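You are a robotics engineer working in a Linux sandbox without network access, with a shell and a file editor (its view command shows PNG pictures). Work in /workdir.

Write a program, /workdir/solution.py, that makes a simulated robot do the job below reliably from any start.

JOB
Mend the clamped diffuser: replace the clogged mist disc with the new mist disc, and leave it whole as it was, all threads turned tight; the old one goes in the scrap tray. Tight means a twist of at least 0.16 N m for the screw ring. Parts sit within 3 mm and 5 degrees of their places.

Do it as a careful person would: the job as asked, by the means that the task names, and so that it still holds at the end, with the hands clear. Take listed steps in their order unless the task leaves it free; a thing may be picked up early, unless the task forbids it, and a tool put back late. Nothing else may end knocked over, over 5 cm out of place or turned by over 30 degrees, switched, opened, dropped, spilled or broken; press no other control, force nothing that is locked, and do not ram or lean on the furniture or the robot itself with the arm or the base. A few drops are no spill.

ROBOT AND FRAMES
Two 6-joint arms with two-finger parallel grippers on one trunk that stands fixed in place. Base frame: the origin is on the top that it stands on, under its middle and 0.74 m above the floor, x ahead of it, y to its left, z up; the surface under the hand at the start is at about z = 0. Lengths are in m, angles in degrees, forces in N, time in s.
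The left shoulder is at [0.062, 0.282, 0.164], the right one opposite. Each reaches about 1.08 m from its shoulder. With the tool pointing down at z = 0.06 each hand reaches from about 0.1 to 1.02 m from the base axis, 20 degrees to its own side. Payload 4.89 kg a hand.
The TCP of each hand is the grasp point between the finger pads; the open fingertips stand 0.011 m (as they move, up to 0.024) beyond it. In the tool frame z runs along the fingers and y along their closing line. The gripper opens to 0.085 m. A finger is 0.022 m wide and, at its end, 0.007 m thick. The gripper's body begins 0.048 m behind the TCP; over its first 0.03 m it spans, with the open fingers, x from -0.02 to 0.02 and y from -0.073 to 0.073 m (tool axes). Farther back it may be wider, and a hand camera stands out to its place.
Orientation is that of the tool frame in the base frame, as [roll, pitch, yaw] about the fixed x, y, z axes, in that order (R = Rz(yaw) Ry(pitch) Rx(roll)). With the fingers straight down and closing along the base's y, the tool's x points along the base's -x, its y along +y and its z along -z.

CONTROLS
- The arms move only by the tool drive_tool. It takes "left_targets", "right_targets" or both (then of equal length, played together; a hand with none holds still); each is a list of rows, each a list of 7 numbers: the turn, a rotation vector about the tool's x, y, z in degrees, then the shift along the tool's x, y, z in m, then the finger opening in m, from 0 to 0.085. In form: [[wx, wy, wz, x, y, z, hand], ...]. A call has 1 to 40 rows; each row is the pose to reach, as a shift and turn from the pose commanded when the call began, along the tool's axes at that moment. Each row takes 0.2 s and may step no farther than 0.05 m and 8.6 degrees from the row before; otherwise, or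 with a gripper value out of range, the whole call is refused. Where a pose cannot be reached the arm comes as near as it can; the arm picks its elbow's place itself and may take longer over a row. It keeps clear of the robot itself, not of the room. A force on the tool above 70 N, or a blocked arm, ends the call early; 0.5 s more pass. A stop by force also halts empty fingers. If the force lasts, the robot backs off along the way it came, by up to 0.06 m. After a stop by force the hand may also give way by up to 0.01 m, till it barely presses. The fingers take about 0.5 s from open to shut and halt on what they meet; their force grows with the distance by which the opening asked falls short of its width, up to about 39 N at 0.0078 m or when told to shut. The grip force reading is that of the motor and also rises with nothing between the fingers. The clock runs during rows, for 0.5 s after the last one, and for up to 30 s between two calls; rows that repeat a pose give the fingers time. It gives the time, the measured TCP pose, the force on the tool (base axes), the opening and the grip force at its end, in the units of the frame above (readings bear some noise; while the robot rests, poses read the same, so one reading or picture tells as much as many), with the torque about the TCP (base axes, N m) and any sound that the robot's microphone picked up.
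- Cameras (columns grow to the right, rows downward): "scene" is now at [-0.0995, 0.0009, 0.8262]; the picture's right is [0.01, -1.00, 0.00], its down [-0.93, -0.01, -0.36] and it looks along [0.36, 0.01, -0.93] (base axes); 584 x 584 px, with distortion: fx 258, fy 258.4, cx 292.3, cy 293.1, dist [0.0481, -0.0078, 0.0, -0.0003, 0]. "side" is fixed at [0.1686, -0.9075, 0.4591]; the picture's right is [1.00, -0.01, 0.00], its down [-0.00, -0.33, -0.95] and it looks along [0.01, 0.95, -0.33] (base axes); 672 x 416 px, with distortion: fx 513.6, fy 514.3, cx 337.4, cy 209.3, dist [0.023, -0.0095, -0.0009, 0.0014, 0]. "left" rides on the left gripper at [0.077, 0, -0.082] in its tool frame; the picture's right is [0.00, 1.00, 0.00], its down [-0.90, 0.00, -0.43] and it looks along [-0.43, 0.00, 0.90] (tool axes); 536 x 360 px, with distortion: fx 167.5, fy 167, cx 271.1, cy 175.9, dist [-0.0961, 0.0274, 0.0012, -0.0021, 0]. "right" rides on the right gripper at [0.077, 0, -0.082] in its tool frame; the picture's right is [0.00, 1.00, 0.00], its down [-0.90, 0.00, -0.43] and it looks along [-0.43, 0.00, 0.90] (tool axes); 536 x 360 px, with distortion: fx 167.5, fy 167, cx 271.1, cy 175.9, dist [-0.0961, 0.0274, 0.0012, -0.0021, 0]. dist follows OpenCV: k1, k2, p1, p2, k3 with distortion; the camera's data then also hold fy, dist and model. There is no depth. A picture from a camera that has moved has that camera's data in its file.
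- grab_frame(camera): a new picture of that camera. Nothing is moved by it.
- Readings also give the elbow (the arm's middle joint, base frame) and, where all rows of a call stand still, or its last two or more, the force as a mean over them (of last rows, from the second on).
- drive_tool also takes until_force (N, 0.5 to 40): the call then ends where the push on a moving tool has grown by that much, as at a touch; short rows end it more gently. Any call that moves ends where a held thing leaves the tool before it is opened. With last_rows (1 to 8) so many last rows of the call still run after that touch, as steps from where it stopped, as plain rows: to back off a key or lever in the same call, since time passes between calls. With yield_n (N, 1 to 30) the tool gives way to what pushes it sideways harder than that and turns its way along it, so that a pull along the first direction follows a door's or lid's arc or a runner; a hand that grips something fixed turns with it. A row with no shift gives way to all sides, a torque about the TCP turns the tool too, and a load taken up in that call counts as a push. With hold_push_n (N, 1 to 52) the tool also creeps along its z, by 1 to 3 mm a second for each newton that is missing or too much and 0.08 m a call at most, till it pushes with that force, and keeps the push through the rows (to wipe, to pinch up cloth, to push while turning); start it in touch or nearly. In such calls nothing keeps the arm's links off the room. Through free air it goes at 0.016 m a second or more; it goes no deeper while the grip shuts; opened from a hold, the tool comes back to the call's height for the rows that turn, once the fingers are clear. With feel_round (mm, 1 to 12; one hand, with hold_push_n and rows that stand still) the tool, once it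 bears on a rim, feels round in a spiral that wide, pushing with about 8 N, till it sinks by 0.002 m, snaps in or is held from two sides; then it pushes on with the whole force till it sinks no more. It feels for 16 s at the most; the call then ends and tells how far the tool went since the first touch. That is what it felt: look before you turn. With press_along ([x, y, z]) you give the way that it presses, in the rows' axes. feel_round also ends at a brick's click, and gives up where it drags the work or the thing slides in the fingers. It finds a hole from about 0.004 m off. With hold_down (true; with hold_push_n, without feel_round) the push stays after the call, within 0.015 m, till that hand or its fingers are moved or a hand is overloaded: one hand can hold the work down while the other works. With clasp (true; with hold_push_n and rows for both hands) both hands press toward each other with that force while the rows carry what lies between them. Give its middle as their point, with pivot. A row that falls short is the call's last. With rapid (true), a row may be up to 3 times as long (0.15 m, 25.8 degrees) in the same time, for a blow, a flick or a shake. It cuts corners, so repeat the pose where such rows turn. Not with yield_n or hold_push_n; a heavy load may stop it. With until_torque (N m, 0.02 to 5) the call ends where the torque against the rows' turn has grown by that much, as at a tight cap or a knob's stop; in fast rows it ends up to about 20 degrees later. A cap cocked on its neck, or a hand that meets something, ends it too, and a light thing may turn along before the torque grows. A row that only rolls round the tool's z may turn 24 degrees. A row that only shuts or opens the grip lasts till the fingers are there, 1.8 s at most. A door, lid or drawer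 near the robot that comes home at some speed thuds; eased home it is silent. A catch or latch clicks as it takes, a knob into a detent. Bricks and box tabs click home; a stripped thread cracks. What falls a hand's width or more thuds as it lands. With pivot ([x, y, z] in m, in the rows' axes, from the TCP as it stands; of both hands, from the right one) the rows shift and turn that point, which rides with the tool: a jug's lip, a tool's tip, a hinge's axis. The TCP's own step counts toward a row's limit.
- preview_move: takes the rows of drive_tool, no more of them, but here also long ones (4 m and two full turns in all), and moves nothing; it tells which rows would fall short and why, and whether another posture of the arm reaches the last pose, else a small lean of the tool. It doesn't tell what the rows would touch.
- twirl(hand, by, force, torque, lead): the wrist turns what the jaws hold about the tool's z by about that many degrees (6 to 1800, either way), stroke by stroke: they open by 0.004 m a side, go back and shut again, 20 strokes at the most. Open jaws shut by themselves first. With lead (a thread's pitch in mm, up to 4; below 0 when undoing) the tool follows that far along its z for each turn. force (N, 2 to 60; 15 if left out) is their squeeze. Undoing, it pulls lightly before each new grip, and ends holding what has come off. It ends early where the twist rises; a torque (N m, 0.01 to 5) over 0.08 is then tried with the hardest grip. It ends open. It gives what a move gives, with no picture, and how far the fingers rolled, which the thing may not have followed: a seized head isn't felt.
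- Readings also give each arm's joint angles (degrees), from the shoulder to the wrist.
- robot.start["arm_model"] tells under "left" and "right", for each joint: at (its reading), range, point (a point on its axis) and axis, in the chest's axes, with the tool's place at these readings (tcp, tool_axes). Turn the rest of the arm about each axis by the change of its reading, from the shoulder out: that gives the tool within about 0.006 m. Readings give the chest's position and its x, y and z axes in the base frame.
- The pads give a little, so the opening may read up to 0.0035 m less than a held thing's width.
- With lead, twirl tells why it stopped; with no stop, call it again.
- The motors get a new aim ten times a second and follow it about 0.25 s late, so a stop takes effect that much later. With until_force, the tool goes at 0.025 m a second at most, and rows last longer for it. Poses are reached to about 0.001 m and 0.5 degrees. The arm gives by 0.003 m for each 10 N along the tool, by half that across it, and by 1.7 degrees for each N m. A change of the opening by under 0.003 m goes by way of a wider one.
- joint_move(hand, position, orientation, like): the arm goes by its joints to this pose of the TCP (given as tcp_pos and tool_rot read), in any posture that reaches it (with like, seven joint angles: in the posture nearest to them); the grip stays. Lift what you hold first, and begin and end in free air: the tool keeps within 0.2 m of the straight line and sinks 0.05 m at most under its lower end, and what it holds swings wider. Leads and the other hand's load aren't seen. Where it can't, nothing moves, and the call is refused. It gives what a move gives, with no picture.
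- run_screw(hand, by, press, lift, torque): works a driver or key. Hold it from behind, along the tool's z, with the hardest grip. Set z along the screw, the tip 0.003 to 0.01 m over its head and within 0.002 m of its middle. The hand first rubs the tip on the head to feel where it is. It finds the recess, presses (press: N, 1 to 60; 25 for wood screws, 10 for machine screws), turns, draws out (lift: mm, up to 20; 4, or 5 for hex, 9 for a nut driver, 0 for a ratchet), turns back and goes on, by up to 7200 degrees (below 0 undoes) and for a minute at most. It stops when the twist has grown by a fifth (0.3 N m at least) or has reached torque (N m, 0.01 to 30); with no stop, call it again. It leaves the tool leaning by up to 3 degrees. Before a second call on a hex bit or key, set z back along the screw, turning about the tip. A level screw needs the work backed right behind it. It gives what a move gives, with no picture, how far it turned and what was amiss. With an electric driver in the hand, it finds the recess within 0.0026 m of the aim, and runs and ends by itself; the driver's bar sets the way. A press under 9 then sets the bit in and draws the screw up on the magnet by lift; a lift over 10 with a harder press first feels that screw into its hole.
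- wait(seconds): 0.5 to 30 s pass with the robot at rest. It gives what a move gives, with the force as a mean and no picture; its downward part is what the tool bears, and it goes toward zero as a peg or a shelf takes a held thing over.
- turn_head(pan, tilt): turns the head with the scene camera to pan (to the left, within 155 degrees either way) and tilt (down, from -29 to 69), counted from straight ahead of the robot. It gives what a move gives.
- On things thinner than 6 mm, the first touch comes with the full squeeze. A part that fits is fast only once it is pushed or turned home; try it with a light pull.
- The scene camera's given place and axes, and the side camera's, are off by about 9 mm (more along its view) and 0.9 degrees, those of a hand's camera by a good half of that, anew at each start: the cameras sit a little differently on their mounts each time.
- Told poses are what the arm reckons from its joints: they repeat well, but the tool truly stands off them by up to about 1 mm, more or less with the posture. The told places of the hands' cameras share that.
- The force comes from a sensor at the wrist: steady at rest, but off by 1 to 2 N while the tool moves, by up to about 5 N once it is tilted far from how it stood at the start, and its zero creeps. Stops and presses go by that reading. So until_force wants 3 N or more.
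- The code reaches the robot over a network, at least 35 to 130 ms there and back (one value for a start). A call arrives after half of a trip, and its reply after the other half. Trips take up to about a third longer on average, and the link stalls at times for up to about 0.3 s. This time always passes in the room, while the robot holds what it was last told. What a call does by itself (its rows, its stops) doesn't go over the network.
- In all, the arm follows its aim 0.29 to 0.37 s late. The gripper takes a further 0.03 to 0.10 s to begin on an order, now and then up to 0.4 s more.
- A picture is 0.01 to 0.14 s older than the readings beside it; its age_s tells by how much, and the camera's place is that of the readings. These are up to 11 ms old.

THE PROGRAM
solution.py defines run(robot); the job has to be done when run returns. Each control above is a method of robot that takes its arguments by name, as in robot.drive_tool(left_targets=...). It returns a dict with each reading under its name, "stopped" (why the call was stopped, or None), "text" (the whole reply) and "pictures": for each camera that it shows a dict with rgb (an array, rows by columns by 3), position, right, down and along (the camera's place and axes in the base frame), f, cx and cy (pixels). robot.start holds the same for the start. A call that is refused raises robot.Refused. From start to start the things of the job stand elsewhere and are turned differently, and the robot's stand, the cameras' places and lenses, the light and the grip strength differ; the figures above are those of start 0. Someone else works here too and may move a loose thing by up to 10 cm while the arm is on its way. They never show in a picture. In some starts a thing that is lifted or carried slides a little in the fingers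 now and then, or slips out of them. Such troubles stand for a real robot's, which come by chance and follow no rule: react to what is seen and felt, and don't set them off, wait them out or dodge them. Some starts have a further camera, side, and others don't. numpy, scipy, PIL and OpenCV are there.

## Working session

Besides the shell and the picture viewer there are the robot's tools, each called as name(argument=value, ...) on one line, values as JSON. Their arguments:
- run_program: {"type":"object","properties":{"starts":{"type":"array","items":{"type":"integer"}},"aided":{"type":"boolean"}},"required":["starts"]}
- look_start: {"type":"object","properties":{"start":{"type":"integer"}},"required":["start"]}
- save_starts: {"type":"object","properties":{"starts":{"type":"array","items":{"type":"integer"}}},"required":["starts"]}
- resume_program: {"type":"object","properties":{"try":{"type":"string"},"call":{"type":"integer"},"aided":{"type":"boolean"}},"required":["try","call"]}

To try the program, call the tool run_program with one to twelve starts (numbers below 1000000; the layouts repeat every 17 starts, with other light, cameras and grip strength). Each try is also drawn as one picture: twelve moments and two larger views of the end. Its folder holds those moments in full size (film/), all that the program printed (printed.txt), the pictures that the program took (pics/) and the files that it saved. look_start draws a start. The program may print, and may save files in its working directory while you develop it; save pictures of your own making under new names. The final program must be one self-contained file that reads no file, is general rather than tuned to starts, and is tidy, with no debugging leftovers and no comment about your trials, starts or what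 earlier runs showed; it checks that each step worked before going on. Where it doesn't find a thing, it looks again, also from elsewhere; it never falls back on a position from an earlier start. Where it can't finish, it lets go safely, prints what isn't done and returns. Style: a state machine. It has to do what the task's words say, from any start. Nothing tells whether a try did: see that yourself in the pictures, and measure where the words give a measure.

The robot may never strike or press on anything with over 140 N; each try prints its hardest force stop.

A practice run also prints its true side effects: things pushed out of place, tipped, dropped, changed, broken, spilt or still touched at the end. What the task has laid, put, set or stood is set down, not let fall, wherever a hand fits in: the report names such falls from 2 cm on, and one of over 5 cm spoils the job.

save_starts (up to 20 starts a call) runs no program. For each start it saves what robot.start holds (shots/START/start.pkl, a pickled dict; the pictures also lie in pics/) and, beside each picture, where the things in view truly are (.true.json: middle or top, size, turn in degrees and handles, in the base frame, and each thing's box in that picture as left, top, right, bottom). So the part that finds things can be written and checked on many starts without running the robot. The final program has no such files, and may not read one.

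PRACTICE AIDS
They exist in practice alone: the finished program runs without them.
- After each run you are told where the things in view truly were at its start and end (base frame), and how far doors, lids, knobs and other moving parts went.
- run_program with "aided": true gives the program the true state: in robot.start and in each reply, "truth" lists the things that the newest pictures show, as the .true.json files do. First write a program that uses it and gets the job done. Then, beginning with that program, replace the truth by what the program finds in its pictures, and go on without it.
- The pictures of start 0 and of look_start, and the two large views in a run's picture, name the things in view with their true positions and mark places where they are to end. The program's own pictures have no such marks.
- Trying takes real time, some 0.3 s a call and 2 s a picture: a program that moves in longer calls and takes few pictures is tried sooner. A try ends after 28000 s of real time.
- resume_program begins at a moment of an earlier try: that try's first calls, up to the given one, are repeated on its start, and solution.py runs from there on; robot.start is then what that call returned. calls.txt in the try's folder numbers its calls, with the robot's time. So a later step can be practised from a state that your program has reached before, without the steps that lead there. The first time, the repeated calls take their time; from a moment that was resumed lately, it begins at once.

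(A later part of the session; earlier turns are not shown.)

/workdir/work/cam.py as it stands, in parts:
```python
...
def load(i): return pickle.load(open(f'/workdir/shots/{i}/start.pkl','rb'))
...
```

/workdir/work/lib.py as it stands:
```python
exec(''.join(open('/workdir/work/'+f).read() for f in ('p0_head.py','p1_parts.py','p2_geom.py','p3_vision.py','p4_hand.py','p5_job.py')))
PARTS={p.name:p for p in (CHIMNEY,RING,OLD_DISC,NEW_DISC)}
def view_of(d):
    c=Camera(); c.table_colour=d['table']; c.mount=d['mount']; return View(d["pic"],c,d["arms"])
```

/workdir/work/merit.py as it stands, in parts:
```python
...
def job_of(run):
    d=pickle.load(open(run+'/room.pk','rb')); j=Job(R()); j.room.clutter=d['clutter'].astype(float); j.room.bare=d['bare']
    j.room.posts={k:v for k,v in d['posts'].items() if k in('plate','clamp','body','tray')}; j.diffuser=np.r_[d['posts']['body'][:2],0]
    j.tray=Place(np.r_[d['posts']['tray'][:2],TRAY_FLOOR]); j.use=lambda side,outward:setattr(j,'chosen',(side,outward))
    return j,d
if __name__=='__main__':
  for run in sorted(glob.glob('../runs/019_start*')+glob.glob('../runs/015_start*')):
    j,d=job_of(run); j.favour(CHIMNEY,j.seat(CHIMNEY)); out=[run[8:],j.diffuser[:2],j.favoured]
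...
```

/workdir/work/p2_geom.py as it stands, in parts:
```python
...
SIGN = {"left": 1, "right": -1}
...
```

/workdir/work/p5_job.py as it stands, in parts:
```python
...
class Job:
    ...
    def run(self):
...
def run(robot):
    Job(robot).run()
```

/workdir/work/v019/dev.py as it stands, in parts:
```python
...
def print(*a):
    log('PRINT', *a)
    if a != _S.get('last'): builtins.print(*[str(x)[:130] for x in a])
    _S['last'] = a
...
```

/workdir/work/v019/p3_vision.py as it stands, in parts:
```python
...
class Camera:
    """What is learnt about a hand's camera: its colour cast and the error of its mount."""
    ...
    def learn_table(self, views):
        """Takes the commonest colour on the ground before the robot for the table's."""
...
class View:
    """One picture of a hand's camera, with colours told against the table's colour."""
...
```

run_program(starts=[0,2,5,7,12,37,39,30,8,10,11,13], aided=true)

```text
start 0: the program ran to its end; ended at 821 s after 290 calls; force stops 0; side effects: none; picture: runs/020_start0/film.png
truly, at the start (base frame, m): mist disc middle [0.049, 0.184, 0.009], turned -109.0 degrees; diffuser chimney middle [0.12, 0.05, 0.108], turned -90.0 degrees; scrap tray top [0.17, -0.23, 0.004], turned -94.0 degrees; kitchen roll middle [0.51, 0.36, 0.115], turned -50.0 degrees; leaflet middle [0.377, -0.037, 0.133], turned -88.0 degrees
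truly, at the end (base frame, m): mist disc middle [0.121, 0.049, 0.089], turned 145.0 degrees; screw ring middle [0.12, 0.05, 0.09], turned -105.0 degrees; diffuser chimney middle [0.121, 0.05, 0.108], turned -139.0 degrees; clogged mist disc middle [0.169, -0.234, 0.013], turned -144.0 degrees; scrap tray top [0.17, -0.231, 0.004], turned -94.0 degrees; kitchen roll middle [0.51, 0.36, 0.115], turned -50.0 degrees; bean tin middle [0.1, -1.07, 0.025], turned -82.0 degrees
While taking off the chimney: TEST DROP chimney.
While putting in the new disc: TEST DROP new disc.
The diffuser is mended.

start 2: the program ran to its end; ended at 795 s after 263 calls; force stops 0; side effects: none; picture: runs/020_start2/film.png
truly, at the start (base frame, m): mist disc middle [0.03, 0.195, 0.009], turned -145.0 degrees; screw ring middle [0.12, 0.15, 0.09], turned -90.0 degrees; diffuser chimney middle [0.12, 0.15, 0.108], turned -90.0 degrees; clogged mist disc middle [0.12, 0.15, 0.089], turned -90.0 degrees; scrap tray top [0.17, -0.13, 0.004], turned -94.0 degrees; kitchen roll middle [0.51, 0.46, 0.115], turned -50.0 degrees; leaflet middle [0.402, 0.09, 0.133], turned -101.0 degrees
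truly, at the end (base frame, m): mist disc middle [0.12, 0.15, 0.089], turned 26.0 degrees; screw ring middle [0.12, 0.15, 0.09], turned 32.0 degrees; diffuser chimney middle [0.119, 0.15, 0.108], turned -90.0 degrees; clogged mist disc middle [0.169, -0.131, 0.013], turned 146.0 degrees; scrap tray top [0.17, -0.13, 0.004], turned -94.0 degrees
While putting the clogged disc in the scrap tray: TEST DROP clogged disc.
While putting in the new disc: TEST DROP new disc.
While putting in the new disc: the left arm found no way through.
The diffuser is mended.

start 5: the program ran to its end; ended at 516 s after 156 calls; force stops 0; side effects: mist ring is still touched; picture: runs/020_start5/film.png
truly, at the start (base frame, m): screw ring middle [0.07, 0.15, 0.09], turned -90.0 degrees; diffuser chimney middle [0.07, 0.15, 0.108], turned -90.0 degrees; clogged mist disc middle [0.07, 0.15, 0.089], turned -90.0 degrees; scrap tray top [0.12, -0.13, 0.004], turned -94.0 degrees; kitchen roll middle [0.46, 0.46, 0.115], turned -50.0 degrees
truly, at the end (base frame, m): mist disc middle [0.147, 0.339, 0.009], turned -167.0 degrees; screw ring middle [0.263, -0.205, 0.055], turned -3.0 degrees; diffuser chimney middle [-0.08, 0.16, 0.032], turned -153.0 degrees; clogged mist disc middle [0.07, 0.15, 0.089], turned -90.0 degrees; scrap tray top [0.12, -0.13, 0.004], turned -94.0 degrees; scrap tray middle [0.12, -0.13, 0.013], turned -94.0 degrees; leaflet middle [0.325, 0.086, 0.133], turned -100.0 degrees
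While unscrewing the ring: TEST DROP screw ring.
While unscrewing the ring: the fingers did not get round the screw ring.
While unscrewing the ring: something is under the screw ring.
Not done: unscrewing the ring; putting the clogged disc in the scrap tray; putting in the new disc; setting the ring on its thread

start 7: the program ran to its end; ended at 1010 s after 355 calls; force stops 0; side effects: none; picture: runs/020_start7/film.png
truly, at the start (base frame, m): mist disc middle [0.181, 0.289, 0.009], turned 125.0 degrees; diffuser chimney middle [0.12, 0.15, 0.108], turned -90.0 degrees; scrap tray top [0.17, -0.13, 0.004], turned -94.0 degrees; kitchen roll middle [0.51, 0.46, 0.115], turned -50.0 degrees; leaflet middle [0.385, 0.023, 0.133], turned -94.0 degrees; scrap tray middle [0.17, -0.13, 0.013], turned -94.0 degrees
truly, at the end (base frame, m): mist disc middle [0.121, 0.15, 0.089], turned 79.0 degrees; screw ring middle [0.12, 0.15, 0.09], turned -61.0 degrees; diffuser chimney middle [0.121, 0.149, 0.108], turned -91.0 degrees; clogged mist disc middle [0.168, -0.127, 0.013], turned -137.0 degrees; scrap tray top [0.17, -0.13, 0.004], turned -94.0 degrees
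While unscrewing the ring: TEST DROP screw ring.
While unscrewing the ring: the screw ring did not come free.
While unscrewing the ring: the screw ring slipped out of the fingers.
While putting in the new disc: TEST DROP new disc.
While setting the ring on its thread: the left arm found no way through.
The diffuser is mended.

start 12: the program ran to its end; ended at 1073 s after 432 calls; force stops 0; side effects: none; picture: runs/020_start12/film.png
truly, at the start (base frame, m): mist disc middle [0.171, 0.174, 0.009], turned 77.0 degrees; screw ring middle [0.07, 0.1, 0.09], turned -90.0 degrees; diffuser chimney middle [0.07, 0.1, 0.108], turned -90.0 degrees; clogged mist disc middle [0.07, 0.1, 0.089], turned -90.0 degrees; scrap tray top [0.12, -0.18, 0.004], turned -94.0 degrees; kitchen roll middle [0.46, 0.41, 0.115], turned -50.0 degrees; leaflet middle [0.369, -0.016, 0.133], turned -85.0 degrees
truly, at the end (base frame, m): mist disc middle [0.069, 0.1, 0.089], turned -49.0 degrees; screw ring middle [0.068, 0.099, 0.109], turned -134.0 degrees; diffuser chimney middle [-0.06, 0.18, 0.032], turned -113.0 degrees; clogged mist disc middle [0.123, -0.18, 0.013], turned -128.0 degrees; scrap tray top [0.12, -0.18, 0.004], turned -94.0 degrees; kitchen roll middle [0.46, 0.41, 0.115], turned -50.0 degrees; bean tin middle [0.05, -1.02, 0.025], turned -82.0 degrees
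While unscrewing the ring: TEST DROP screw ring.
While putting in the new disc: TEST DROP new disc.
While setting the ring on its thread: the screw ring does not rest on its thread.
Not done: setting the ring on its thread; tightening the ring; putting back the chimney.

start 37: the program ran to its end; ended at 1422 s after 495 calls; force stops 0; side effects: none; picture: runs/020_start37/film.png
truly, at the start (base frame, m): mist disc middle [0.063, 0.298, 0.009], turned -77.0 degrees; diffuser chimney middle [0.07, 0.1, 0.108], turned -90.0 degrees; scrap tray top [0.12, -0.18, 0.004], turned -94.0 degrees; kitchen roll middle [0.46, 0.41, 0.115], turned -50.0 degrees; leaflet middle [0.339, 0.022, 0.133], turned -105.0 degrees
truly, at the end (base frame, m): mist disc middle [0.07, 0.101, 0.089], turned -111.0 degrees; screw ring middle [0.07, 0.101, 0.109], turned 37.0 degrees; diffuser chimney middle [-0.06, 0.179, 0.032], turned -128.0 degrees; clogged mist disc middle [0.124, -0.179, 0.013], turned -98.0 degrees; scrap tray top [0.12, -0.181, 0.004], turned -94.0 degrees; kitchen roll middle [0.46, 0.41, 0.115], turned -50.0 degrees; bean tin middle [0.05, -1.02, 0.025], turned -82.0 degrees
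While taking off the chimney: TEST DROP chimney.
While unscrewing the ring: TEST DROP screw ring.
While setting the ring on its thread: the screw ring does not rest on its thread.
While setting the ring on its thread: the screw ring is lost.
Not done: setting the ring on its thread; tightening the ring; putting back the chimney.

start 39: the program ran to its end; ended at 888 s after 376 calls; force stops 3, the hardest at 136 N; side effects: scrap tray was pushed out of place; picture: runs/020_start39/film.png
truly, at the start (base frame, m): mist disc middle [0.133, 0.311, 0.009], turned -174.0 degrees; diffuser chimney middle [0.07, 0.15, 0.108], turned -90.0 degrees; clogged mist disc middle [0.07, 0.15, 0.089], turned -90.0 degrees; scrap tray top [0.12, -0.13, 0.004], turned -94.0 degrees; kitchen roll middle [0.46, 0.46, 0.115], turned -50.0 degrees
truly, at the end (base frame, m): mist disc middle [0.133, 0.311, 0.009], turned -174.0 degrees; screw ring middle [0.084, 0.052, 0.011], turned -166.0 degrees; diffuser chimney middle [-0.08, 0.181, 0.032], turned -153.0 degrees; clogged mist disc middle [-0.101, 0.077, 0.012], turned 50.0 degrees; scrap tray top [0.062, -0.132, 0.004], turned -60.0 degrees; kitchen roll middle [0.46, 0.46, 0.115], turned -50.0 degrees; bean tin middle [0.05, -0.97, 0.025], turned -82.0 degrees
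While unscrewing the ring: the left arm found no way through.
While putting the clogged disc in the scrap tray: TEST DROP clogged disc.
While putting the clogged disc in the scrap tray: the right arm found no way through.
While putting the clogged disc in the scrap tray: the clogged disc could not be brought to its place.
While putting the clogged disc in the scrap tray: the left arm found no way through.
While putting the clogged disc in the scrap tray: something is under the clogged disc.
While putting the clogged disc in the scrap tray: the clogged disc could not be brought to its place.
Not done: putting the clogged disc in the scrap tray; putting in the new disc; setting the ring on its thread; tightening the ring

start 30: the program ran to its end; ended at 1651 s after 558 calls; force stops 0; side effects: none; picture: runs/020_start30/film.png
truly, at the start (base frame, m): mist disc middle [0.063, 0.273, 0.009], turned -20.0 degrees; diffuser chimney middle [0.12, 0.05, 0.108], turned -90.0 degrees; scrap tray top [0.17, -0.23, 0.004], turned -94.0 degrees; kitchen roll middle [0.51, 0.36, 0.115], turned -50.0 degrees; leaflet middle [0.393, -0.024, 0.133], turned -84.0 degrees
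truly, at the end (base frame, m): mist disc middle [0.018, 0.046, 0.009], turned 165.0 degrees; screw ring middle [-0.001, 0.16, 0.011], turned 77.0 degrees; diffuser chimney middle [0.2, 0.18, 0.032], turned -121.0 degrees; clogged mist disc middle [0.169, -0.235, 0.013], turned -68.0 degrees; scrap tray top [0.17, -0.23, 0.004], turned -94.0 degrees
While unscrewing the ring: TEST DROP screw ring.
While putting in the new disc: TEST DROP new disc.
While putting in the new disc: no hand has room to take the new disc.
Not done: putting in the new disc; setting the ring on its thread; tightening the ring; putting back the chimney.

start 8: the program ran to its end; ended at 854 s after 283 calls; force stops 0; side effects: none; picture: runs/020_start8/film.png
truly, at the start (base frame, m): mist disc middle [0.108, 0.187, 0.009], turned 56.0 degrees; diffuser chimney middle [0.12, 0.05, 0.108], turned -90.0 degrees; scrap tray top [0.17, -0.23, 0.004], turned -94.0 degrees; kitchen roll middle [0.51, 0.36, 0.115], turned -50.0 degrees; leaflet middle [0.413, 0.041, 0.133], turned -85.0 degrees
truly, at the end (base frame, m): mist disc middle [0.108, 0.187, 0.009], turned 56.0 degrees; screw ring middle [0.056, 0.304, 0.023], turned 135.0 degrees; diffuser chimney middle [0.22, -0.061, 0.032], turned -132.0 degrees; clogged mist disc middle [0.12, 0.05, 0.089], turned -90.0 degrees; scrap tray top [0.17, -0.23, 0.004], turned -94.0 degrees
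While unscrewing the ring: TEST DROP screw ring.
While unscrewing the ring: the screw ring is lost.
Not done: unscrewing the ring; putting the clogged disc in the scrap tray; putting in the new disc; setting the ring on its thread

start 10: the program ran to its end; ended at 799 s after 278 calls; force stops 0; side effects: none; picture: runs/020_start10/film.png
truly, at the start (base frame, m): mist disc middle [0.076, 0.237, 0.009], turned -123.0 degrees; screw ring middle [0.07, 0.1, 0.09], turned -90.0 degrees; diffuser chimney middle [0.07, 0.1, 0.108], turned -90.0 degrees; scrap tray top [0.12, -0.18, 0.004], turned -94.0 degrees; leaflet middle [0.409, 0.035, 0.133], turned -90.0 degrees; kitchen roll middle [0.46, 0.41, 0.115], turned -50.0 degrees
truly, at the end (base frame, m): mist disc middle [0.07, 0.1, 0.089], turned -35.0 degrees; screw ring middle [0.07, 0.1, 0.09], turned -134.0 degrees; diffuser chimney middle [0.07, 0.1, 0.108], turned -90.0 degrees; clogged mist disc middle [0.119, -0.181, 0.013], turned -113.0 degrees; scrap tray top [0.12, -0.181, 0.004], turned -94.0 degrees; kitchen roll middle [0.46, 0.41, 0.115], turned -50.0 degrees; bean tin middle [0.05, -1.02, 0.025], turned -82.0 degrees
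While unscrewing the ring: TEST DROP screw ring.
While putting in the new disc: TEST DROP new disc.
The diffuser is mended.

start 11: the program ran to its end; ended at 725 s after 244 calls; force stops 0; side effects: none; picture: runs/020_start11/film.png
truly, at the start (base frame, m): mist disc middle [0.207, 0.1, 0.009], turned -37.0 degrees; screw ring middle [0.12, 0.15, 0.09], turned -90.0 degrees; diffuser chimney middle [0.12, 0.15, 0.108], turned -90.0 degrees; clogged mist disc middle [0.12, 0.15, 0.089], turned -90.0 degrees; scrap tray top [0.17, -0.13, 0.004], turned -94.0 degrees; kitchen roll middle [0.51, 0.46, 0.115], turned -50.0 degrees; leaflet middle [0.422, 0.102, 0.133], turned -106.0 degrees
truly, at the end (base frame, m): mist disc middle [0.121, 0.149, 0.089], turned -43.0 degrees; screw ring middle [0.12, 0.15, 0.09], turned 81.0 degrees; diffuser chimney middle [0.12, 0.149, 0.108], turned -28.0 degrees; clogged mist disc middle [0.168, -0.135, 0.013], turned -123.0 degrees; scrap tray top [0.17, -0.13, 0.004], turned -94.0 degrees; kitchen roll middle [0.51, 0.46, 0.115], turned -50.0 degrees; bean tin middle [0.1, -0.97, 0.025], turned -82.0 degrees
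While taking off the chimney: TEST DROP chimney.
While unscrewing the ring: TEST DROP screw ring.
The diffuser is mended.

start 13: the program ran to its end; ended at 817 s after 274 calls; force stops 0; side effects: none; picture: runs/020_start13/film.png
truly, at the start (base frame, m): mist disc middle [0.063, 0.273, 0.009], turned -20.0 degrees; diffuser chimney middle [0.12, 0.05, 0.108], turned -90.0 degrees; scrap tray top [0.17, -0.23, 0.004], turned -94.0 degrees; kitchen roll middle [0.51, 0.36, 0.115], turned -50.0 degrees; leaflet middle [0.393, -0.024, 0.133], turned -84.0 degrees
truly, at the end (base frame, m): mist disc middle [0.12, 0.05, 0.089], turned -17.0 degrees; screw ring middle [0.12, 0.05, 0.09], turned 92.0 degrees; diffuser chimney middle [0.121, 0.05, 0.108], turned -90.0 degrees; clogged mist disc middle [0.171, -0.23, 0.013], turned -77.0 degrees; scrap tray top [0.17, -0.23, 0.004], turned -94.0 degrees; kitchen roll middle [0.51, 0.36, 0.115], turned -50.0 degrees; bean tin middle [0.1, -1.07, 0.025], turned -82.0 degrees
While unscrewing the ring: TEST DROP screw ring.
While putting the clogged disc in the scrap tray: TEST DROP clogged disc.
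The diffuser is mended.
```

```bash
cd /workdir/runs; sed -n '/remove_chimney/,$p' 020_start39/log.txt | grep -v "touch  *$" | cut -c1-250 | head -120
```

```text
   76 find_things  () -> remove_chimney cpu5.4
   76 choose_grasp  (chimney, P[0.0702 0.15   0.076 ] t0 yNone) -> [0.0702 0.15   0.107  1.8943 0.    ] cpu0.1
   83    locate 14 see [0.0702 0.1503 0.076 ] d [-0.   0.2  0. ] q0.78
   94 lift  (chimney, P[0.0702 0.1503 0.076 ] t0 yNone) -> None cpu0.0
   94 free_spot  () -> (P[-0.08  0.18  0.  ] t0 yNone, [ -0.08     0.18     0.031  -61.4222   0.    ]) cpu1.0
  106 remove_chimney  () -> remove_ring cpu1.4
  106 choose_grasp  (screw ring, P[0.0702 0.15   0.079 ] t0 yNone) -> [  0.0702   0.15     0.1075 -43.1057   0.    ] cpu0.1
  111       truth 15 diffuser chimney ([-0.08, 0.181, 0.032], 0)
  111    locate 15 see [0.0704 0.1502 0.079 ] d [0.2 0.1 0. ] q0.86
  217    stop left [0.0701, 0.1503, 0.1198] [0.1, -0.1, -0.2] 0.046 it has come off its thread and is still held -360.0 
  220 lift  (screw ring, P[0.0701 0.1503 0.0913] t0 yNone) -> None cpu0.0
  220 free_spot  () -> (P[0.16 0.04 0.  ] t0 yNone, [   0.16      0.04      0.0285 -130.3173   -0.1   ]) cpu0.7
  224    follow left False [ 0.1787  0.2025  0.092  37.2995 50.    ] err [-0.     -0.0005  0.0414  0.1835  0.    ] ["left hand out of reach, approached as far as the arm can: row 12 (row 12: the arm would meet the robot's body; short by 0.017 m and 0
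  224 remove_ring () TROUBLE the left arm found no way through
  224 PRINT While unscrewing the ring: the left arm found no way through.
  226 free_spot  () -> (P[0.16 0.04 0.  ] t0 yNone, [   0.16      0.04      0.0285 -130.3173   -0.1   ]) cpu1.3
  242 remove_ring  () -> scrap_old_disc cpu1.4
  242 choose_grasp  (clogged disc, P[0.0702 0.15   0.08  ] t0 yNone) -> [  0.0702   0.15     0.1135 -88.1057   0.    ] cpu0.1
  248       truth 16 screw ring ([0.16, 0.041, 0.011], 0)
  248    locate 16 see [0.0703 0.1509 0.08  ] d [0.1 0.9 0. ] q0.68
  256 lift  (clogged disc, P[0.0703 0.1509 0.08  ] t0 yNone) -> None cpu0.0
  262 DROP clogged disc [  0.0468   0.2503   0.0908  16.7003 -38.    ]
  264 scrap_old_disc () TROUBLE TEST DROP clogged disc
  264 PRINT While putting the clogged disc in the scrap tray: TEST DROP clogged disc.
  266    sightings 16 []
  272       truth 17 clogged mist disc ([0.119, 0.274, 0.012], 91)
  285    sightings 19 [[0.12, 0.27, 0.0]]
  305    locate 20 calibrate [0.0697 0.1451 0.    ] d [-0.4 -4.9  0. ] q0.81
  322    calib [0.0719 0.1499 0.    ] q0.84 [-2.8  4.  -1.8  4.6 -5.9 -2.9]
  337 choose_grasp  (clogged disc, P[0.12 0.27 0.  ] t0 yNone) -> [ 0.12    0.27    0.0335 73.8747  0.    ] cpu4.4
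  347       truth 25 scrap tray ([0.106, -0.13, 0.013], 0)
  347    locate 25 see [0.1204 0.2724 0.    ] d [0.4 2.4 0. ] q0.37
  365    recognise 4 (P[0.1213 0.2739 0.0029] t92 y-161, 0.8790)
  365 examine  (clogged disc, [0.12 0.27 0.  ]) -> P[0.1213 0.2739 0.0029] t92 y-161 cpu10.6
  365 search  (clogged disc) -> P[0.1213 0.2739 0.0029] t92 y-161 cpu11.5
  380 choose_grasp  (clogged disc, P[0.1213 0.2739 0.0029] t92 y-161) -> [  0.1213   0.2739   0.0324 109.3369   0.    ] cpu1.1
  386    stop right [0.2499, -0.1056, 0.2461] [3.3, -0.7, 1.7] 0.04 stopped in row 15 (right hand): the force on the tool passed its limit at 136 N (the readings are from after the stop)  
  386 scrap_old_disc () TROUBLE the right arm found no way through
  386 PRINT While putting the clogged disc in the scrap tray: the right arm found no way through.
  396 choose_grasp  (clogged disc, P[0.1213 0.2739 0.0029] t92 y-161) -> [  0.124    0.266    0.0306 -70.6631  24.    ] cpu0.2
  407       truth 30 screw ring ([0.084, 0.052, 0.011], 0)
  407       truth 30 scrap tray ([0.062, -0.132, 0.013], 0)
  407    locate 30 see [0.1279 0.2771 0.0122] d [-1.9  0.3  0. ] q0.99
  414 lift  (clogged disc, P[0.1194 0.2741 0.0029] t92 y-161) -> None cpu0.0
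  414 free_spot  () -> (P[-0.1     0.1     0.0029] t90 y-220, [  -0.1       0.1       0.0324 -130.4174    0.    ]) cpu1.1
  426 choose_grasp  (clogged disc, P[-0.1     0.1     0.0029] t90 y-220) -> [ -0.1      0.1      0.0324 -40.4174   0.    ] cpu0.1
  430       truth 31 clogged mist disc ([-0.1, 0.102, 0.012], 91)
  430    locate 31 see [-0.0931  0.0965  0.0119] d [0.  2.4 0. ] q0.69
  438 lift  (clogged disc, P[-0.1     0.1024  0.0029] t90 y-220) -> None cpu0.0
  438 free_spot  () -> (P[-0.06    0.1     0.0029] t-90 y-41, [ -0.0601   0.1001   0.0324 -40.6003  -0.2   ]) cpu0.7
  448 choose_grasp  (clogged disc, P[-0.06    0.1     0.0029] t-90 y-41) -> [ -0.06     0.1      0.0324 -40.6003   0.    ] cpu0.1
  449       truth 32 clogged mist disc ([-0.059, 0.101, 0.012], 91)
  449    locate 32 see [-0.0521  0.0956  0.0119] d [1.  1.5 0. ] q0.67
  457 lift  (clogged disc, P[-0.059   0.1015  0.0029] t-90 y-41) -> None cpu0.0
  457 free_spot  () -> (P[-0.06    0.1     0.0029] t-90 y-41, [ -0.06     0.1      0.0324 -40.6997  -0.1   ]) cpu0.8
  466 choose_grasp  (clogged disc, P[-0.06    0.1     0.0029] t-90 y-41) -> [ -0.06     0.1      0.0324 -40.6997   0.    ] cpu0.1
  467       truth 33 clogged mist disc ([-0.061, 0.097, 0.012], 91)
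  467    locate 33 see [-0.0547  0.0922  0.0119] d [-1.5 -1.9  0. ] q0.67
  475 lift  (clogged disc, P[-0.0615  0.0981  0.0029] t-90 y-41) -> None cpu0.0
  475 free_spot  () -> (P[-0.06    0.1     0.0029] t-90 y-41, [ -0.06     0.1      0.0324 -40.701   -0.1   ]) cpu1.1
  485 choose_grasp  (clogged disc, P[-0.06    0.1     0.0029] t-90 y-41) -> [ -0.06     0.1      0.0324 -40.701    0.    ] cpu0.1
  486       truth 34 clogged mist disc ([-0.06, 0.098, 0.012], 91)
  486    locate 34 see [-0.0539  0.0923  0.0119] d [-0.7 -1.9  0. ] q0.70
  494 lift  (clogged disc, P[-0.0607  0.0981  0.0029] t-90 y-41) -> None cpu0.0
  494 free_spot  () -> (P[-0.06    0.1     0.0029] t-90 y-41, [ -0.0599   0.0999   0.0324 -40.701    0.2   ]) cpu0.7
  503 choose_grasp  (clogged disc, P[-0.06    0.1     0.0029] t-90 y-41) -> [ -0.06     0.1      0.0324 -40.701    0.    ] cpu0.1
  505       truth 35 clogged mist disc ([-0.062, 0.095, 0.012], 91)
  505    locate 35 see [-0.0559  0.0895  0.0119] d [-2.8 -4.6  0. ] q0.67
  513 lift  (clogged disc, P[-0.0628  0.0954  0.0029] t-90 y-41) -> None cpu0.0
  513 free_spot  () -> (P[-0.06    0.1     0.0029] t-90 y-41, [ -0.0599   0.0999   0.0324 -40.6997   0.2   ]) cpu1.0
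  522 scrap_old_disc () TROUBLE the clogged disc could not be brought to its place
  522 PRINT While putting the clogged disc in the scrap tray: the clogged disc could not be brought to its place.
  525 choose_grasp  (clogged disc, P[-0.06    0.1     0.0029] t-90 y-41) -> [ -0.06     0.1      0.0324 -40.6997   0.    ] cpu0.1
  528       truth 36 clogged mist disc ([-0.058, 0.099, 0.012], 91)
  528    locate 36 see [-0.0519  0.0933  0.0119] d [ 1.3 -0.8  0. ] q0.68
  536 lift  (clogged disc, P[-0.0587  0.0992  0.0029] t-90 y-41) -> None cpu0.0
  536 free_spot  () -> (P[-0.06    0.1     0.0029] t-90 y-41, [ -0.0599   0.0999   0.0324 -40.701    0.2   ]) cpu1.0
  545 choose_grasp  (clogged disc, P[-0.06    0.1     0.0029] t-90 y-41) -> [ -0.06     0.1      0.0324 -40.701    0.    ] cpu0.1
  547       truth 37 clogged mist disc ([-0.059, 0.099, 0.012], 91)
  547    locate 37 see [-0.0525  0.0934  0.0119] d [ 0.7 -0.7  0. ] q0.66
  555 lift  (clogged disc, P[-0.0593  0.0993  0.0029] t-90 y-41) -> None cpu0.0
  555 free_spot  () -> (P[-0.06    0.1     0.0029] t-90 y-41, [ -0.06     0.1      0.0324 -40.6003   0.1   ]) cpu1.1
  564 choose_grasp  (clogged disc, P[-0.06    0.1     0.0029] t-90 y-41) -> [ -0.06     0.1      0.0324 -40.6003   0.    ] cpu0.1
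  566       truth 38 clogged mist disc ([-0.06, 0.099, 0.012], 91)
  566    locate 38 see [-0.0529  0.0938  0.0119] d [ 0.3 -0.3  0. ] q0.68
  574 lift  (clogged disc, P[-0.0597  0.0997  0.0029] t-90 y-41) -> None cpu0.0
  574 free_spot  () -> (P[-0.06    0.1     0.0029] t-90 y-55, [ -0.06     0.1      0.0324 -55.2     -0.1   ]) cpu1.2
  584 choose_grasp  (clogged disc, P[-0.06    0.1     0.0029] t-90 y-55) -> [ -0.0634   0.1049   0.032  -55.2    -12.    ] cpu0.1
  586       truth 39 clogged mist disc ([-0.061, 0.098, 0.012], 91)
  586    locate 39 see [-0.0557  0.0908  0.0119] d [-0.8 -1.8  0. ] q0.49
  594 lift  (clogged disc, P[-0.0608  0.0982  0.0029] t-90 y-55) -> None cpu0.0
  594 free_spot  () -> (P[0.2    0.22   0.0029] t-90 y65, [  0.1974   0.2145   0.032   64.9021 -12.3   ]) cpu1.1
  600    stop left [0.1973, 0.2148, 0.0753] [-0.2, 0.3, 2.1] 0.024 stopped in row 24 (left hand): the force on the tool passed its limit at 70 N (the readings are from after the stop)  
  600 scrap_old_disc () TROUBLE the left arm found no way through
  600 PRINT While putting the clogged disc in the scrap tray: the left arm found no way through.
  602 free_spot  () -> (P[0.18   0.12   0.0029] t-90 y80, [  0.1789   0.114    0.032   79.9021 -12.3   ]) cpu1.1
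  605    stop left [0.1789, 0.1136, 0.0692] [-0.7, -0.7, 1.0] 0.024 stopped in row 8 (left hand): the force on the tool passed its limit at 70 N (the readings are from after the stop)  
  605 scrap_old_disc () TROUBLE the left arm found no way through
  605 PRINT While putting the clogged disc in the scrap tray: the left arm found no way through.
  607 free_spot  () -> (P[-0.1     0.08    0.0029] t-90 y-40, [ -0.1046   0.0839   0.032  -40.0979 -12.3   ]) cpu1.0
  620 choose_grasp  (clogged disc, P[-0.1     0.08    0.0029] t-90 y-40) -> [ -0.1045   0.0838   0.032  -40.0979 -12.    ] cpu0.1
  622       truth 40 clogged mist disc ([-0.103, 0.076, 0.012], 91)
  622    locate 40 see [-0.0965  0.0703  0.0119] d [-3.3 -3.9  0. ] q0.54
  630 lift  (clogged disc, P[-0.1033  0.0761  0.0029] t-90 y-40) -> None cpu0.0
  630 free_spot  () -> (P[0.2    0.16   0.0029] t-90 y-115, [   0.2025    0.1654    0.032  -115.0785  -12.    ]) cpu1.4
  640 scrap_old_disc () TROUBLE something is under the clogged disc
  640 PRINT While putting the clogged disc in the scrap tray: something is under the clogged disc.
  642 free_spot  () -> (P[-0.04    0.1     0.0029] t-90 y-40, [ -0.0445   0.1038   0.032  -40.0785 -12.    ]) cpu1.6
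  655 choose_grasp  (clogged disc, P[-0.04    0.1     0.0029] t-90 y-40) -> [ -0.0445   0.1038   0.032  -40.0785 -12.    ] cpu0.1
  657       truth 41 clogged mist disc ([-0.039, 0.1, 0.012], 91)
  657    locate 41 see [-0.0321  0.0948  0.0119] d [1.1 0.6 0. ] q0.53
  665 lift  (clogged disc, P[-0.0389  0.1006  0.0029] t-90 y-40) -> None cpu0.0
  665 free_spot  () -> (P[-0.1     0.08    0.0029] t-90 y-40, [ -0.1044   0.0837   0.0321 -40.1634 -11.7   ]) cpu1.1
  674 choose_grasp  (clogged disc, P[-0.1     0.08    0.0029] t-90 y-40) -> [ -0.1045   0.0838   0.032  -40.1634 -12.    ] cpu0.1
  676       truth 42 clogged mist disc ([-0.1, 0.08, 0.012], 91)
  676    locate 42 see [-0.0933  0.0754  0.0119] d [-0.2  1.2  0. ] q0.65
  684 lift  (clogged disc, P[-0.1002  0.0812  0.0029] t-90 y-40) -> None cpu0.0
  684 free_spot  () -> (P[-0.1     0.08    0.0029] t-90 y-40, [ -0.1045   0.0838   0.032  -40.4796 -12.    ]) cpu1.0
  693 choose_grasp  (clogged disc, P[-0.1     0.08    0.0029] t-90 y-40) -> [ -0.1045   0.0838   0.032  -40.4796 -12.    ] cpu0.1
  695    locate 43 see [-0.0931  0.0747  0.0119] d [0.1 0.5 0. ] q0.53
```

View /workdir/runs/020_start39/film.png

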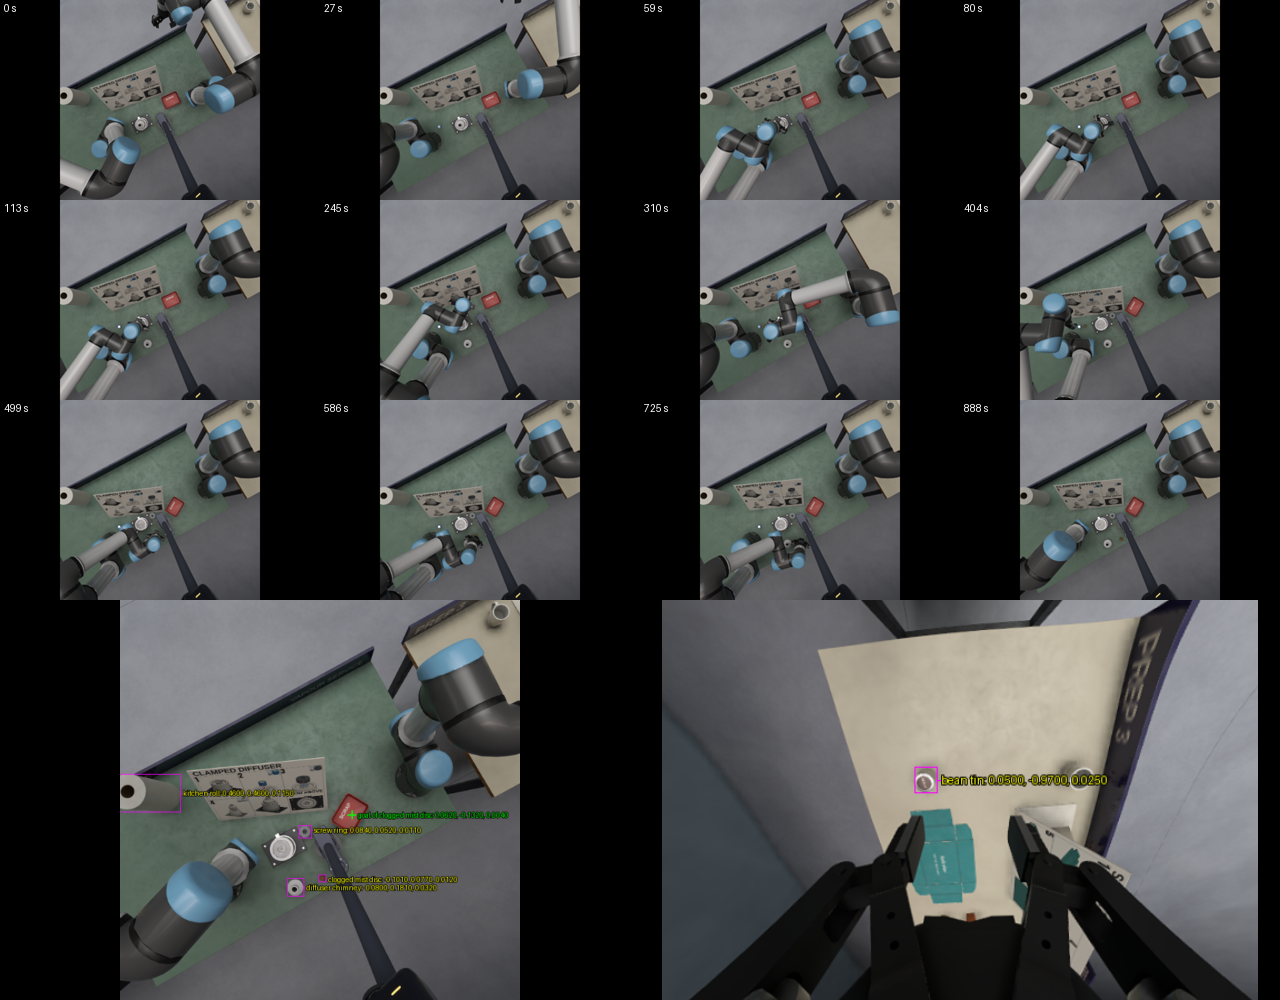

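```bash
cd /workdir/work; cat > map.py <<'E'
from merit import *
def hm(run):
    j,d=job_of(run); c=d['clutter'].astype(float); h=((c<0).sum(2)*0.01)
    im=cv2.applyColorMap((h/0.3*255).clip(0,255).astype(np.uint8),cv2.COLORMAP_JET); im[h==0]=255; im[(d['bare']>0)&(h==0)]=(120,200,120)
    im=cv2.resize(im[::-1,::-1],None,fx=4,fy=4,interpolation=cv2.INTER_NEAREST)
    P=lambda x,y:(int((0.8-y)*400)-2,int((0.7-x)*400)-2)
    for n,(x,y,r,t) in d['posts'].items(): cv2.circle(im,P(x,y),int(r*400),(0,0,0),1)
    for x in np.arange(-0.4,0.7,0.1): cv2.line(im,P(x,0.8),P(x,-0.8),(190,190,190),1); cv2.putText(im,'%.1f'%x,P(x,0.79),0,0.4,(0,0,0))
    for y in np.arange(-0.7,0.8,0.1): cv2.line(im,P(0.7,y),P(-0.5,y),(190,190,190),1); cv2.putText(im,'%.1f'%y,P(-0.48,y),0,0.4,(0,0,0))
    cv2.putText(im,run[8:],(200,15),0,0.5,(0,0,0))
    return im
ims=[hm('../runs/'+r) for r in sys.argv[1:]]
while len(ims)%2: ims.append(ims[0]*0)
cv2.imwrite('v.png',np.vstack([np.hstack(ims[i:i+2]) for i in range(0,len(ims),2)]))
E
python3 map.py 020_start39 015_start39 020_start5 019_start5; sed -n '/DROP screw/,$p' ../runs/020_start5/log.txt | grep -v "touch  *$" | cut -c1-220 | head -60
```

```text
  222 DROP screw ring [  0.1254   0.2506   0.1071  97.101  -38.    ]
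  224 remove_ring () TROUBLE TEST DROP screw ring
  224 PRINT While unscrewing the ring: TEST DROP screw ring.
  226    sightings 15 []
  233       truth 16 mist disc ([0.151, 0.329, 0.009], 0)
  233       truth 16 screw ring ([0.107, 0.315, 0.011], 180)
  246    sightings 18 [[0.1, 0.32, 0.0], [0.09, 0.13, 0.08], [0.09, 0.17, 0.08], [0.05, 0.17, 0.08]]
  246 choose_grasp  (screw ring, P[0.1  0.32 0.  ] t0 yNone) -> [  0.1087   0.3132   0.0242 -38.1986  50.    ] cpu0.5
  254    locate 19 see [0.1078 0.3156 0.    ] d [ 7.8 -4.4  0. ] q0.57
  260    follow left False [ 0.1786  0.3364  0.0873 11.8014 48.    ] err [-0.0049 -0.0058  0.0227 -6.327   0.1   ] ["left hand out of reach, approached as far as the arm can: row 10 (row 10: the arm would meet the robot'
  266    recognise 3 (P[ 0.1076  0.3158 -0.0002] t180 yNone, 0.7786)
  266 examine  (screw ring, [0.1  0.32 0.  ]) -> P[ 0.1076  0.3158 -0.0002] t180 yNone cpu6.6
  266 search  (screw ring) -> P[ 0.1076  0.3158 -0.0002] t180 yNone cpu7.3
  266 choose_grasp  (screw ring, P[ 0.1076  0.3158 -0.0002] t180 yNone) -> [  0.1137   0.3084   0.0262 129.5292 -40.    ] cpu0.3
  274    locate 23 see [0.1071 0.316  0.0218] d [-0.5  0.3  0. ] q0.72
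  280 choose_grasp  (screw ring, P[ 0.1071  0.316  -0.0002] t180 yNone) -> [  0.1141   0.3075   0.0241 -50.6433  50.    ] cpu0.5
  289       truth 24 mist disc ([0.15, 0.329, 0.009], 0)
  289    locate 24 see [0.1079 0.3156 0.0218] d [ 0.9 -0.5  0. ] q0.67
  314       truth 25 mist disc ([0.15, 0.33, 0.009], 0)
  314    locate 25 calibrate [0.0746 0.1507 0.    ] d [4.4 0.5 0. ] q0.87
  330    calib [0.0703 0.1505 0.    ] q0.86 [  2.6   4.9  -3.6 -20.4  -5.   -1.4]
  330 choose_grasp  (screw ring, P[ 0.1079  0.3156 -0.0002] t180 yNone) -> [  0.1097   0.3094   0.0283 105.7972 -24.    ] cpu4.9
  340    locate 30 see [0.1077 0.3163 0.0218] d [-0.2  0.7  0. ] q0.72
  363 choose_grasp  (screw ring, P[ 0.1077  0.3163 -0.0002] t180 yNone) -> [  0.1139   0.3089   0.0262 129.7053 -40.    ] cpu3.1
  371       truth 31 mist disc ([0.15, 0.333, 0.009], 0)
  371    locate 31 see [0.1075 0.3159 0.0218] d [-0.2 -0.3  0. ] q0.74
  377 choose_grasp  (screw ring, P[ 0.1075  0.3159 -0.0002] t180 yNone) -> [  0.1145   0.3074   0.0241 -50.4743  50.    ] cpu0.4
  386       truth 32 mist disc ([0.15, 0.334, 0.009], 0)
  386    locate 32 see [0.108  0.3156 0.0218] d [ 0.5 -0.3  0. ] q0.65
  391 remove_ring () TROUBLE the fingers did not get round the screw ring
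  391 PRINT While unscrewing the ring: the fingers did not get round the screw ring.
  402 choose_grasp  (screw ring, P[ 0.108   0.3156 -0.0002] t180 yNone) -> [  0.1098   0.3094   0.0283 105.7923 -24.    ] cpu0.6
  418       truth 33 mist disc ([0.148, 0.336, 0.009], 0)
  418    locate 33 see [0.1079 0.3164 0.0218] d [-0.2  0.8  0. ] q0.73
  427 lift  (screw ring, P[ 0.1079  0.3164 -0.0002] t180 yNone) -> None cpu0.0
  427 free_spot  () -> (P[-0.04  0.28  0.  ] t180 yNone, [ -0.0457   0.2832   0.0284 -29.1    -24.3   ]) cpu1.8
  437 remove_ring () TROUBLE something is under the screw ring
  437 PRINT While unscrewing the ring: something is under the screw ring.
  439 free_spot  () -> (P[-0.08  0.36  0.  ] t180 yNone, [ -0.0816   0.3537   0.0284  75.9    -24.3   ]) cpu1.3
  447 remove_ring () TROUBLE something is under the screw ring
  447 PRINT While unscrewing the ring: something is under the screw ring.
  449 free_spot  () -> (P[-0.06 -0.16  0.  ] t180 yNone, [ -0.0535  -0.1599   0.0284 180.9    -24.3   ]) cpu2.0
  461 remove_ring () TROUBLE something is under the screw ring
  461 PRINT While unscrewing the ring: something is under the screw ring.
  463 free_spot  () -> (P[0.14 0.02 0.  ] t180 yNone, [  0.1434   0.0144   0.0284 120.9    -24.3   ]) cpu1.9
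  469 remove_ring () TROUBLE something is under the screw ring
  469 PRINT While unscrewing the ring: something is under the screw ring.
  471 free_spot  () -> (P[0.18 0.1  0.  ] t180 yNone, [  0.1784   0.0937   0.0284  75.9    -24.3   ]) cpu1.8
  476 remove_ring () TROUBLE something is under the screw ring
  476 PRINT While unscrewing the ring: something is under the screw ring.
  478 free_spot  () -> (P[0.2  0.18 0.  ] t180 yNone, [  0.1943   0.1832   0.0284 -29.1    -24.3   ]) cpu1.5
  485 remove_ring () TROUBLE something is under the screw ring
  485 PRINT While unscrewing the ring: something is under the screw ring.
  486 free_spot  () -> (P[0.2  0.28 0.  ] t180 yNone, [  0.1937   0.2782   0.0284  15.9    -24.3   ]) cpu1.5
  493 free_spot  () -> (P[0.02 0.28 0.  ] t180 yNone, [  0.0137   0.2782   0.0284  15.9    -24.3   ]) cpu1.7
  501 free_spot  () -> (P[ 0.26 -0.2   0.  ] t180 yNone, [  0.2634  -0.2056   0.0284 120.9    -24.3   ]) cpu1.9
  516 PRINT Not done: unscrewing the ring; putting the clogged disc in the scrap tray; putting in the new disc; setting the ring on its thread; tightening the ring; putting back the chimney.
```

View /workdir/work/v.png

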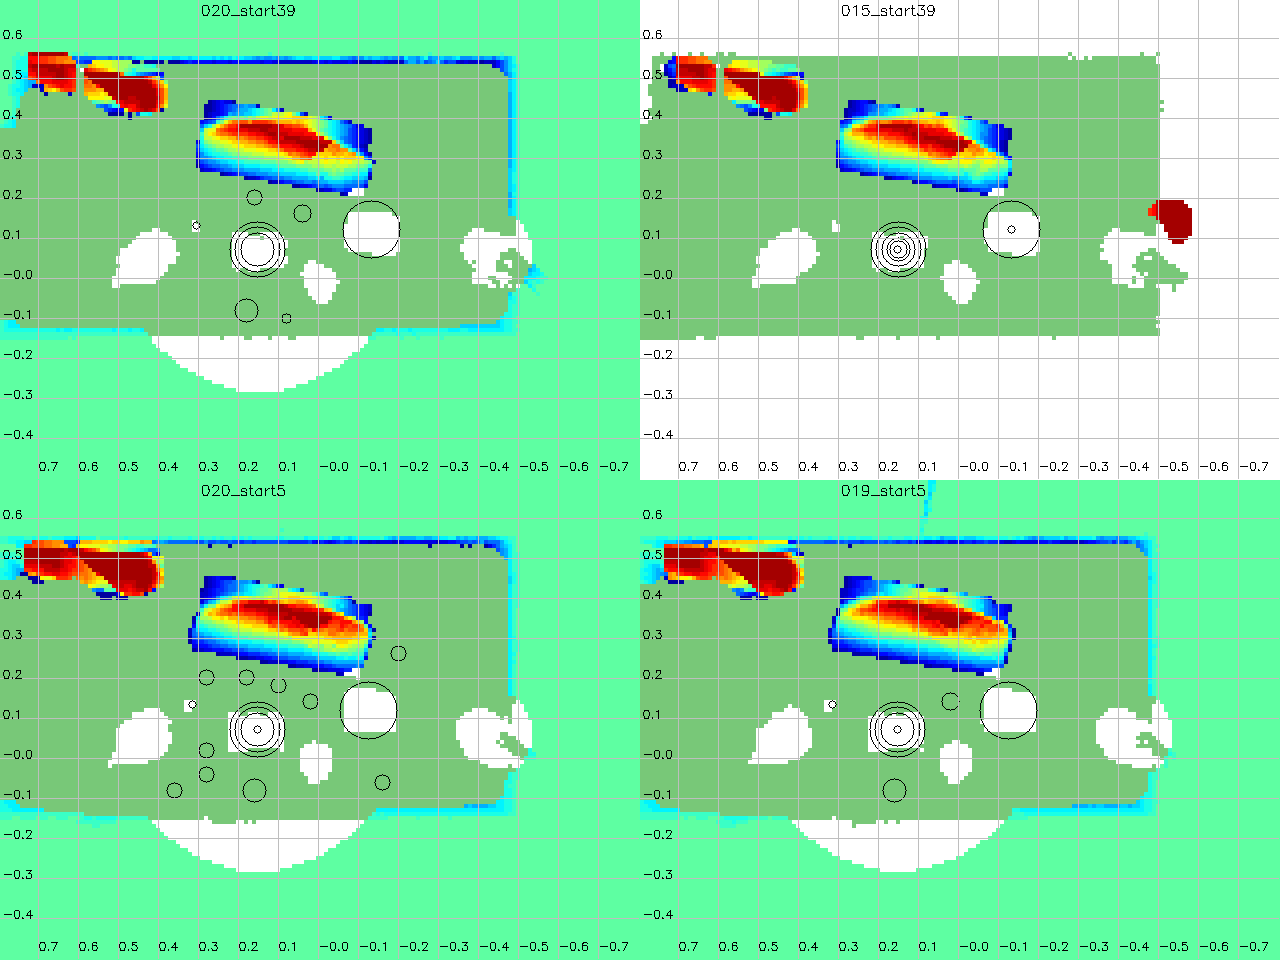

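```bash
cd /workdir/work; cat > msk.py <<'E'
from lib import *
import pickle,glob,sys
ims=[]
run='../runs/'+sys.argv[1]
fs=sorted(glob.glob(run+'/00[1-8]_survey.pkl')); ds=[pickle.load(open(f,'rb')) for f in fs]
for d in ds:
    for t in d['truth']:
        if 'leaf' in t['name']: T=t
print(T)
for side in SIGN:
    c=Camera(); vs=[View(d['pic'],c,d['arms']) for d in ds if d['side']==side]; c.learn_table(vs)
    for v in vs:
        im=v.rgb.copy(); m=ndimage.binary_erosion(v.table); im[m]=im[m]*0.5+[120,0,120]; ims.append(im.astype(np.uint8)[...,::-1])
cv2.imwrite('v.png',np.vstack([np.hstack(ims[i:i+3]+[ims[0]*0]*(3-len(ims[i:i+3]))) for i in range(0,8,3)]))
E
python3 msk.py 020_start39
```

```text
{'name': 'leaflet', 'centre': [0.325, 0.086, 0.133], 'size': [0.42, 0.193, 0.265], 'yaw': -100.0, 'tilt': 0, 'foot_top_z': [0.0, 0.265]}
```

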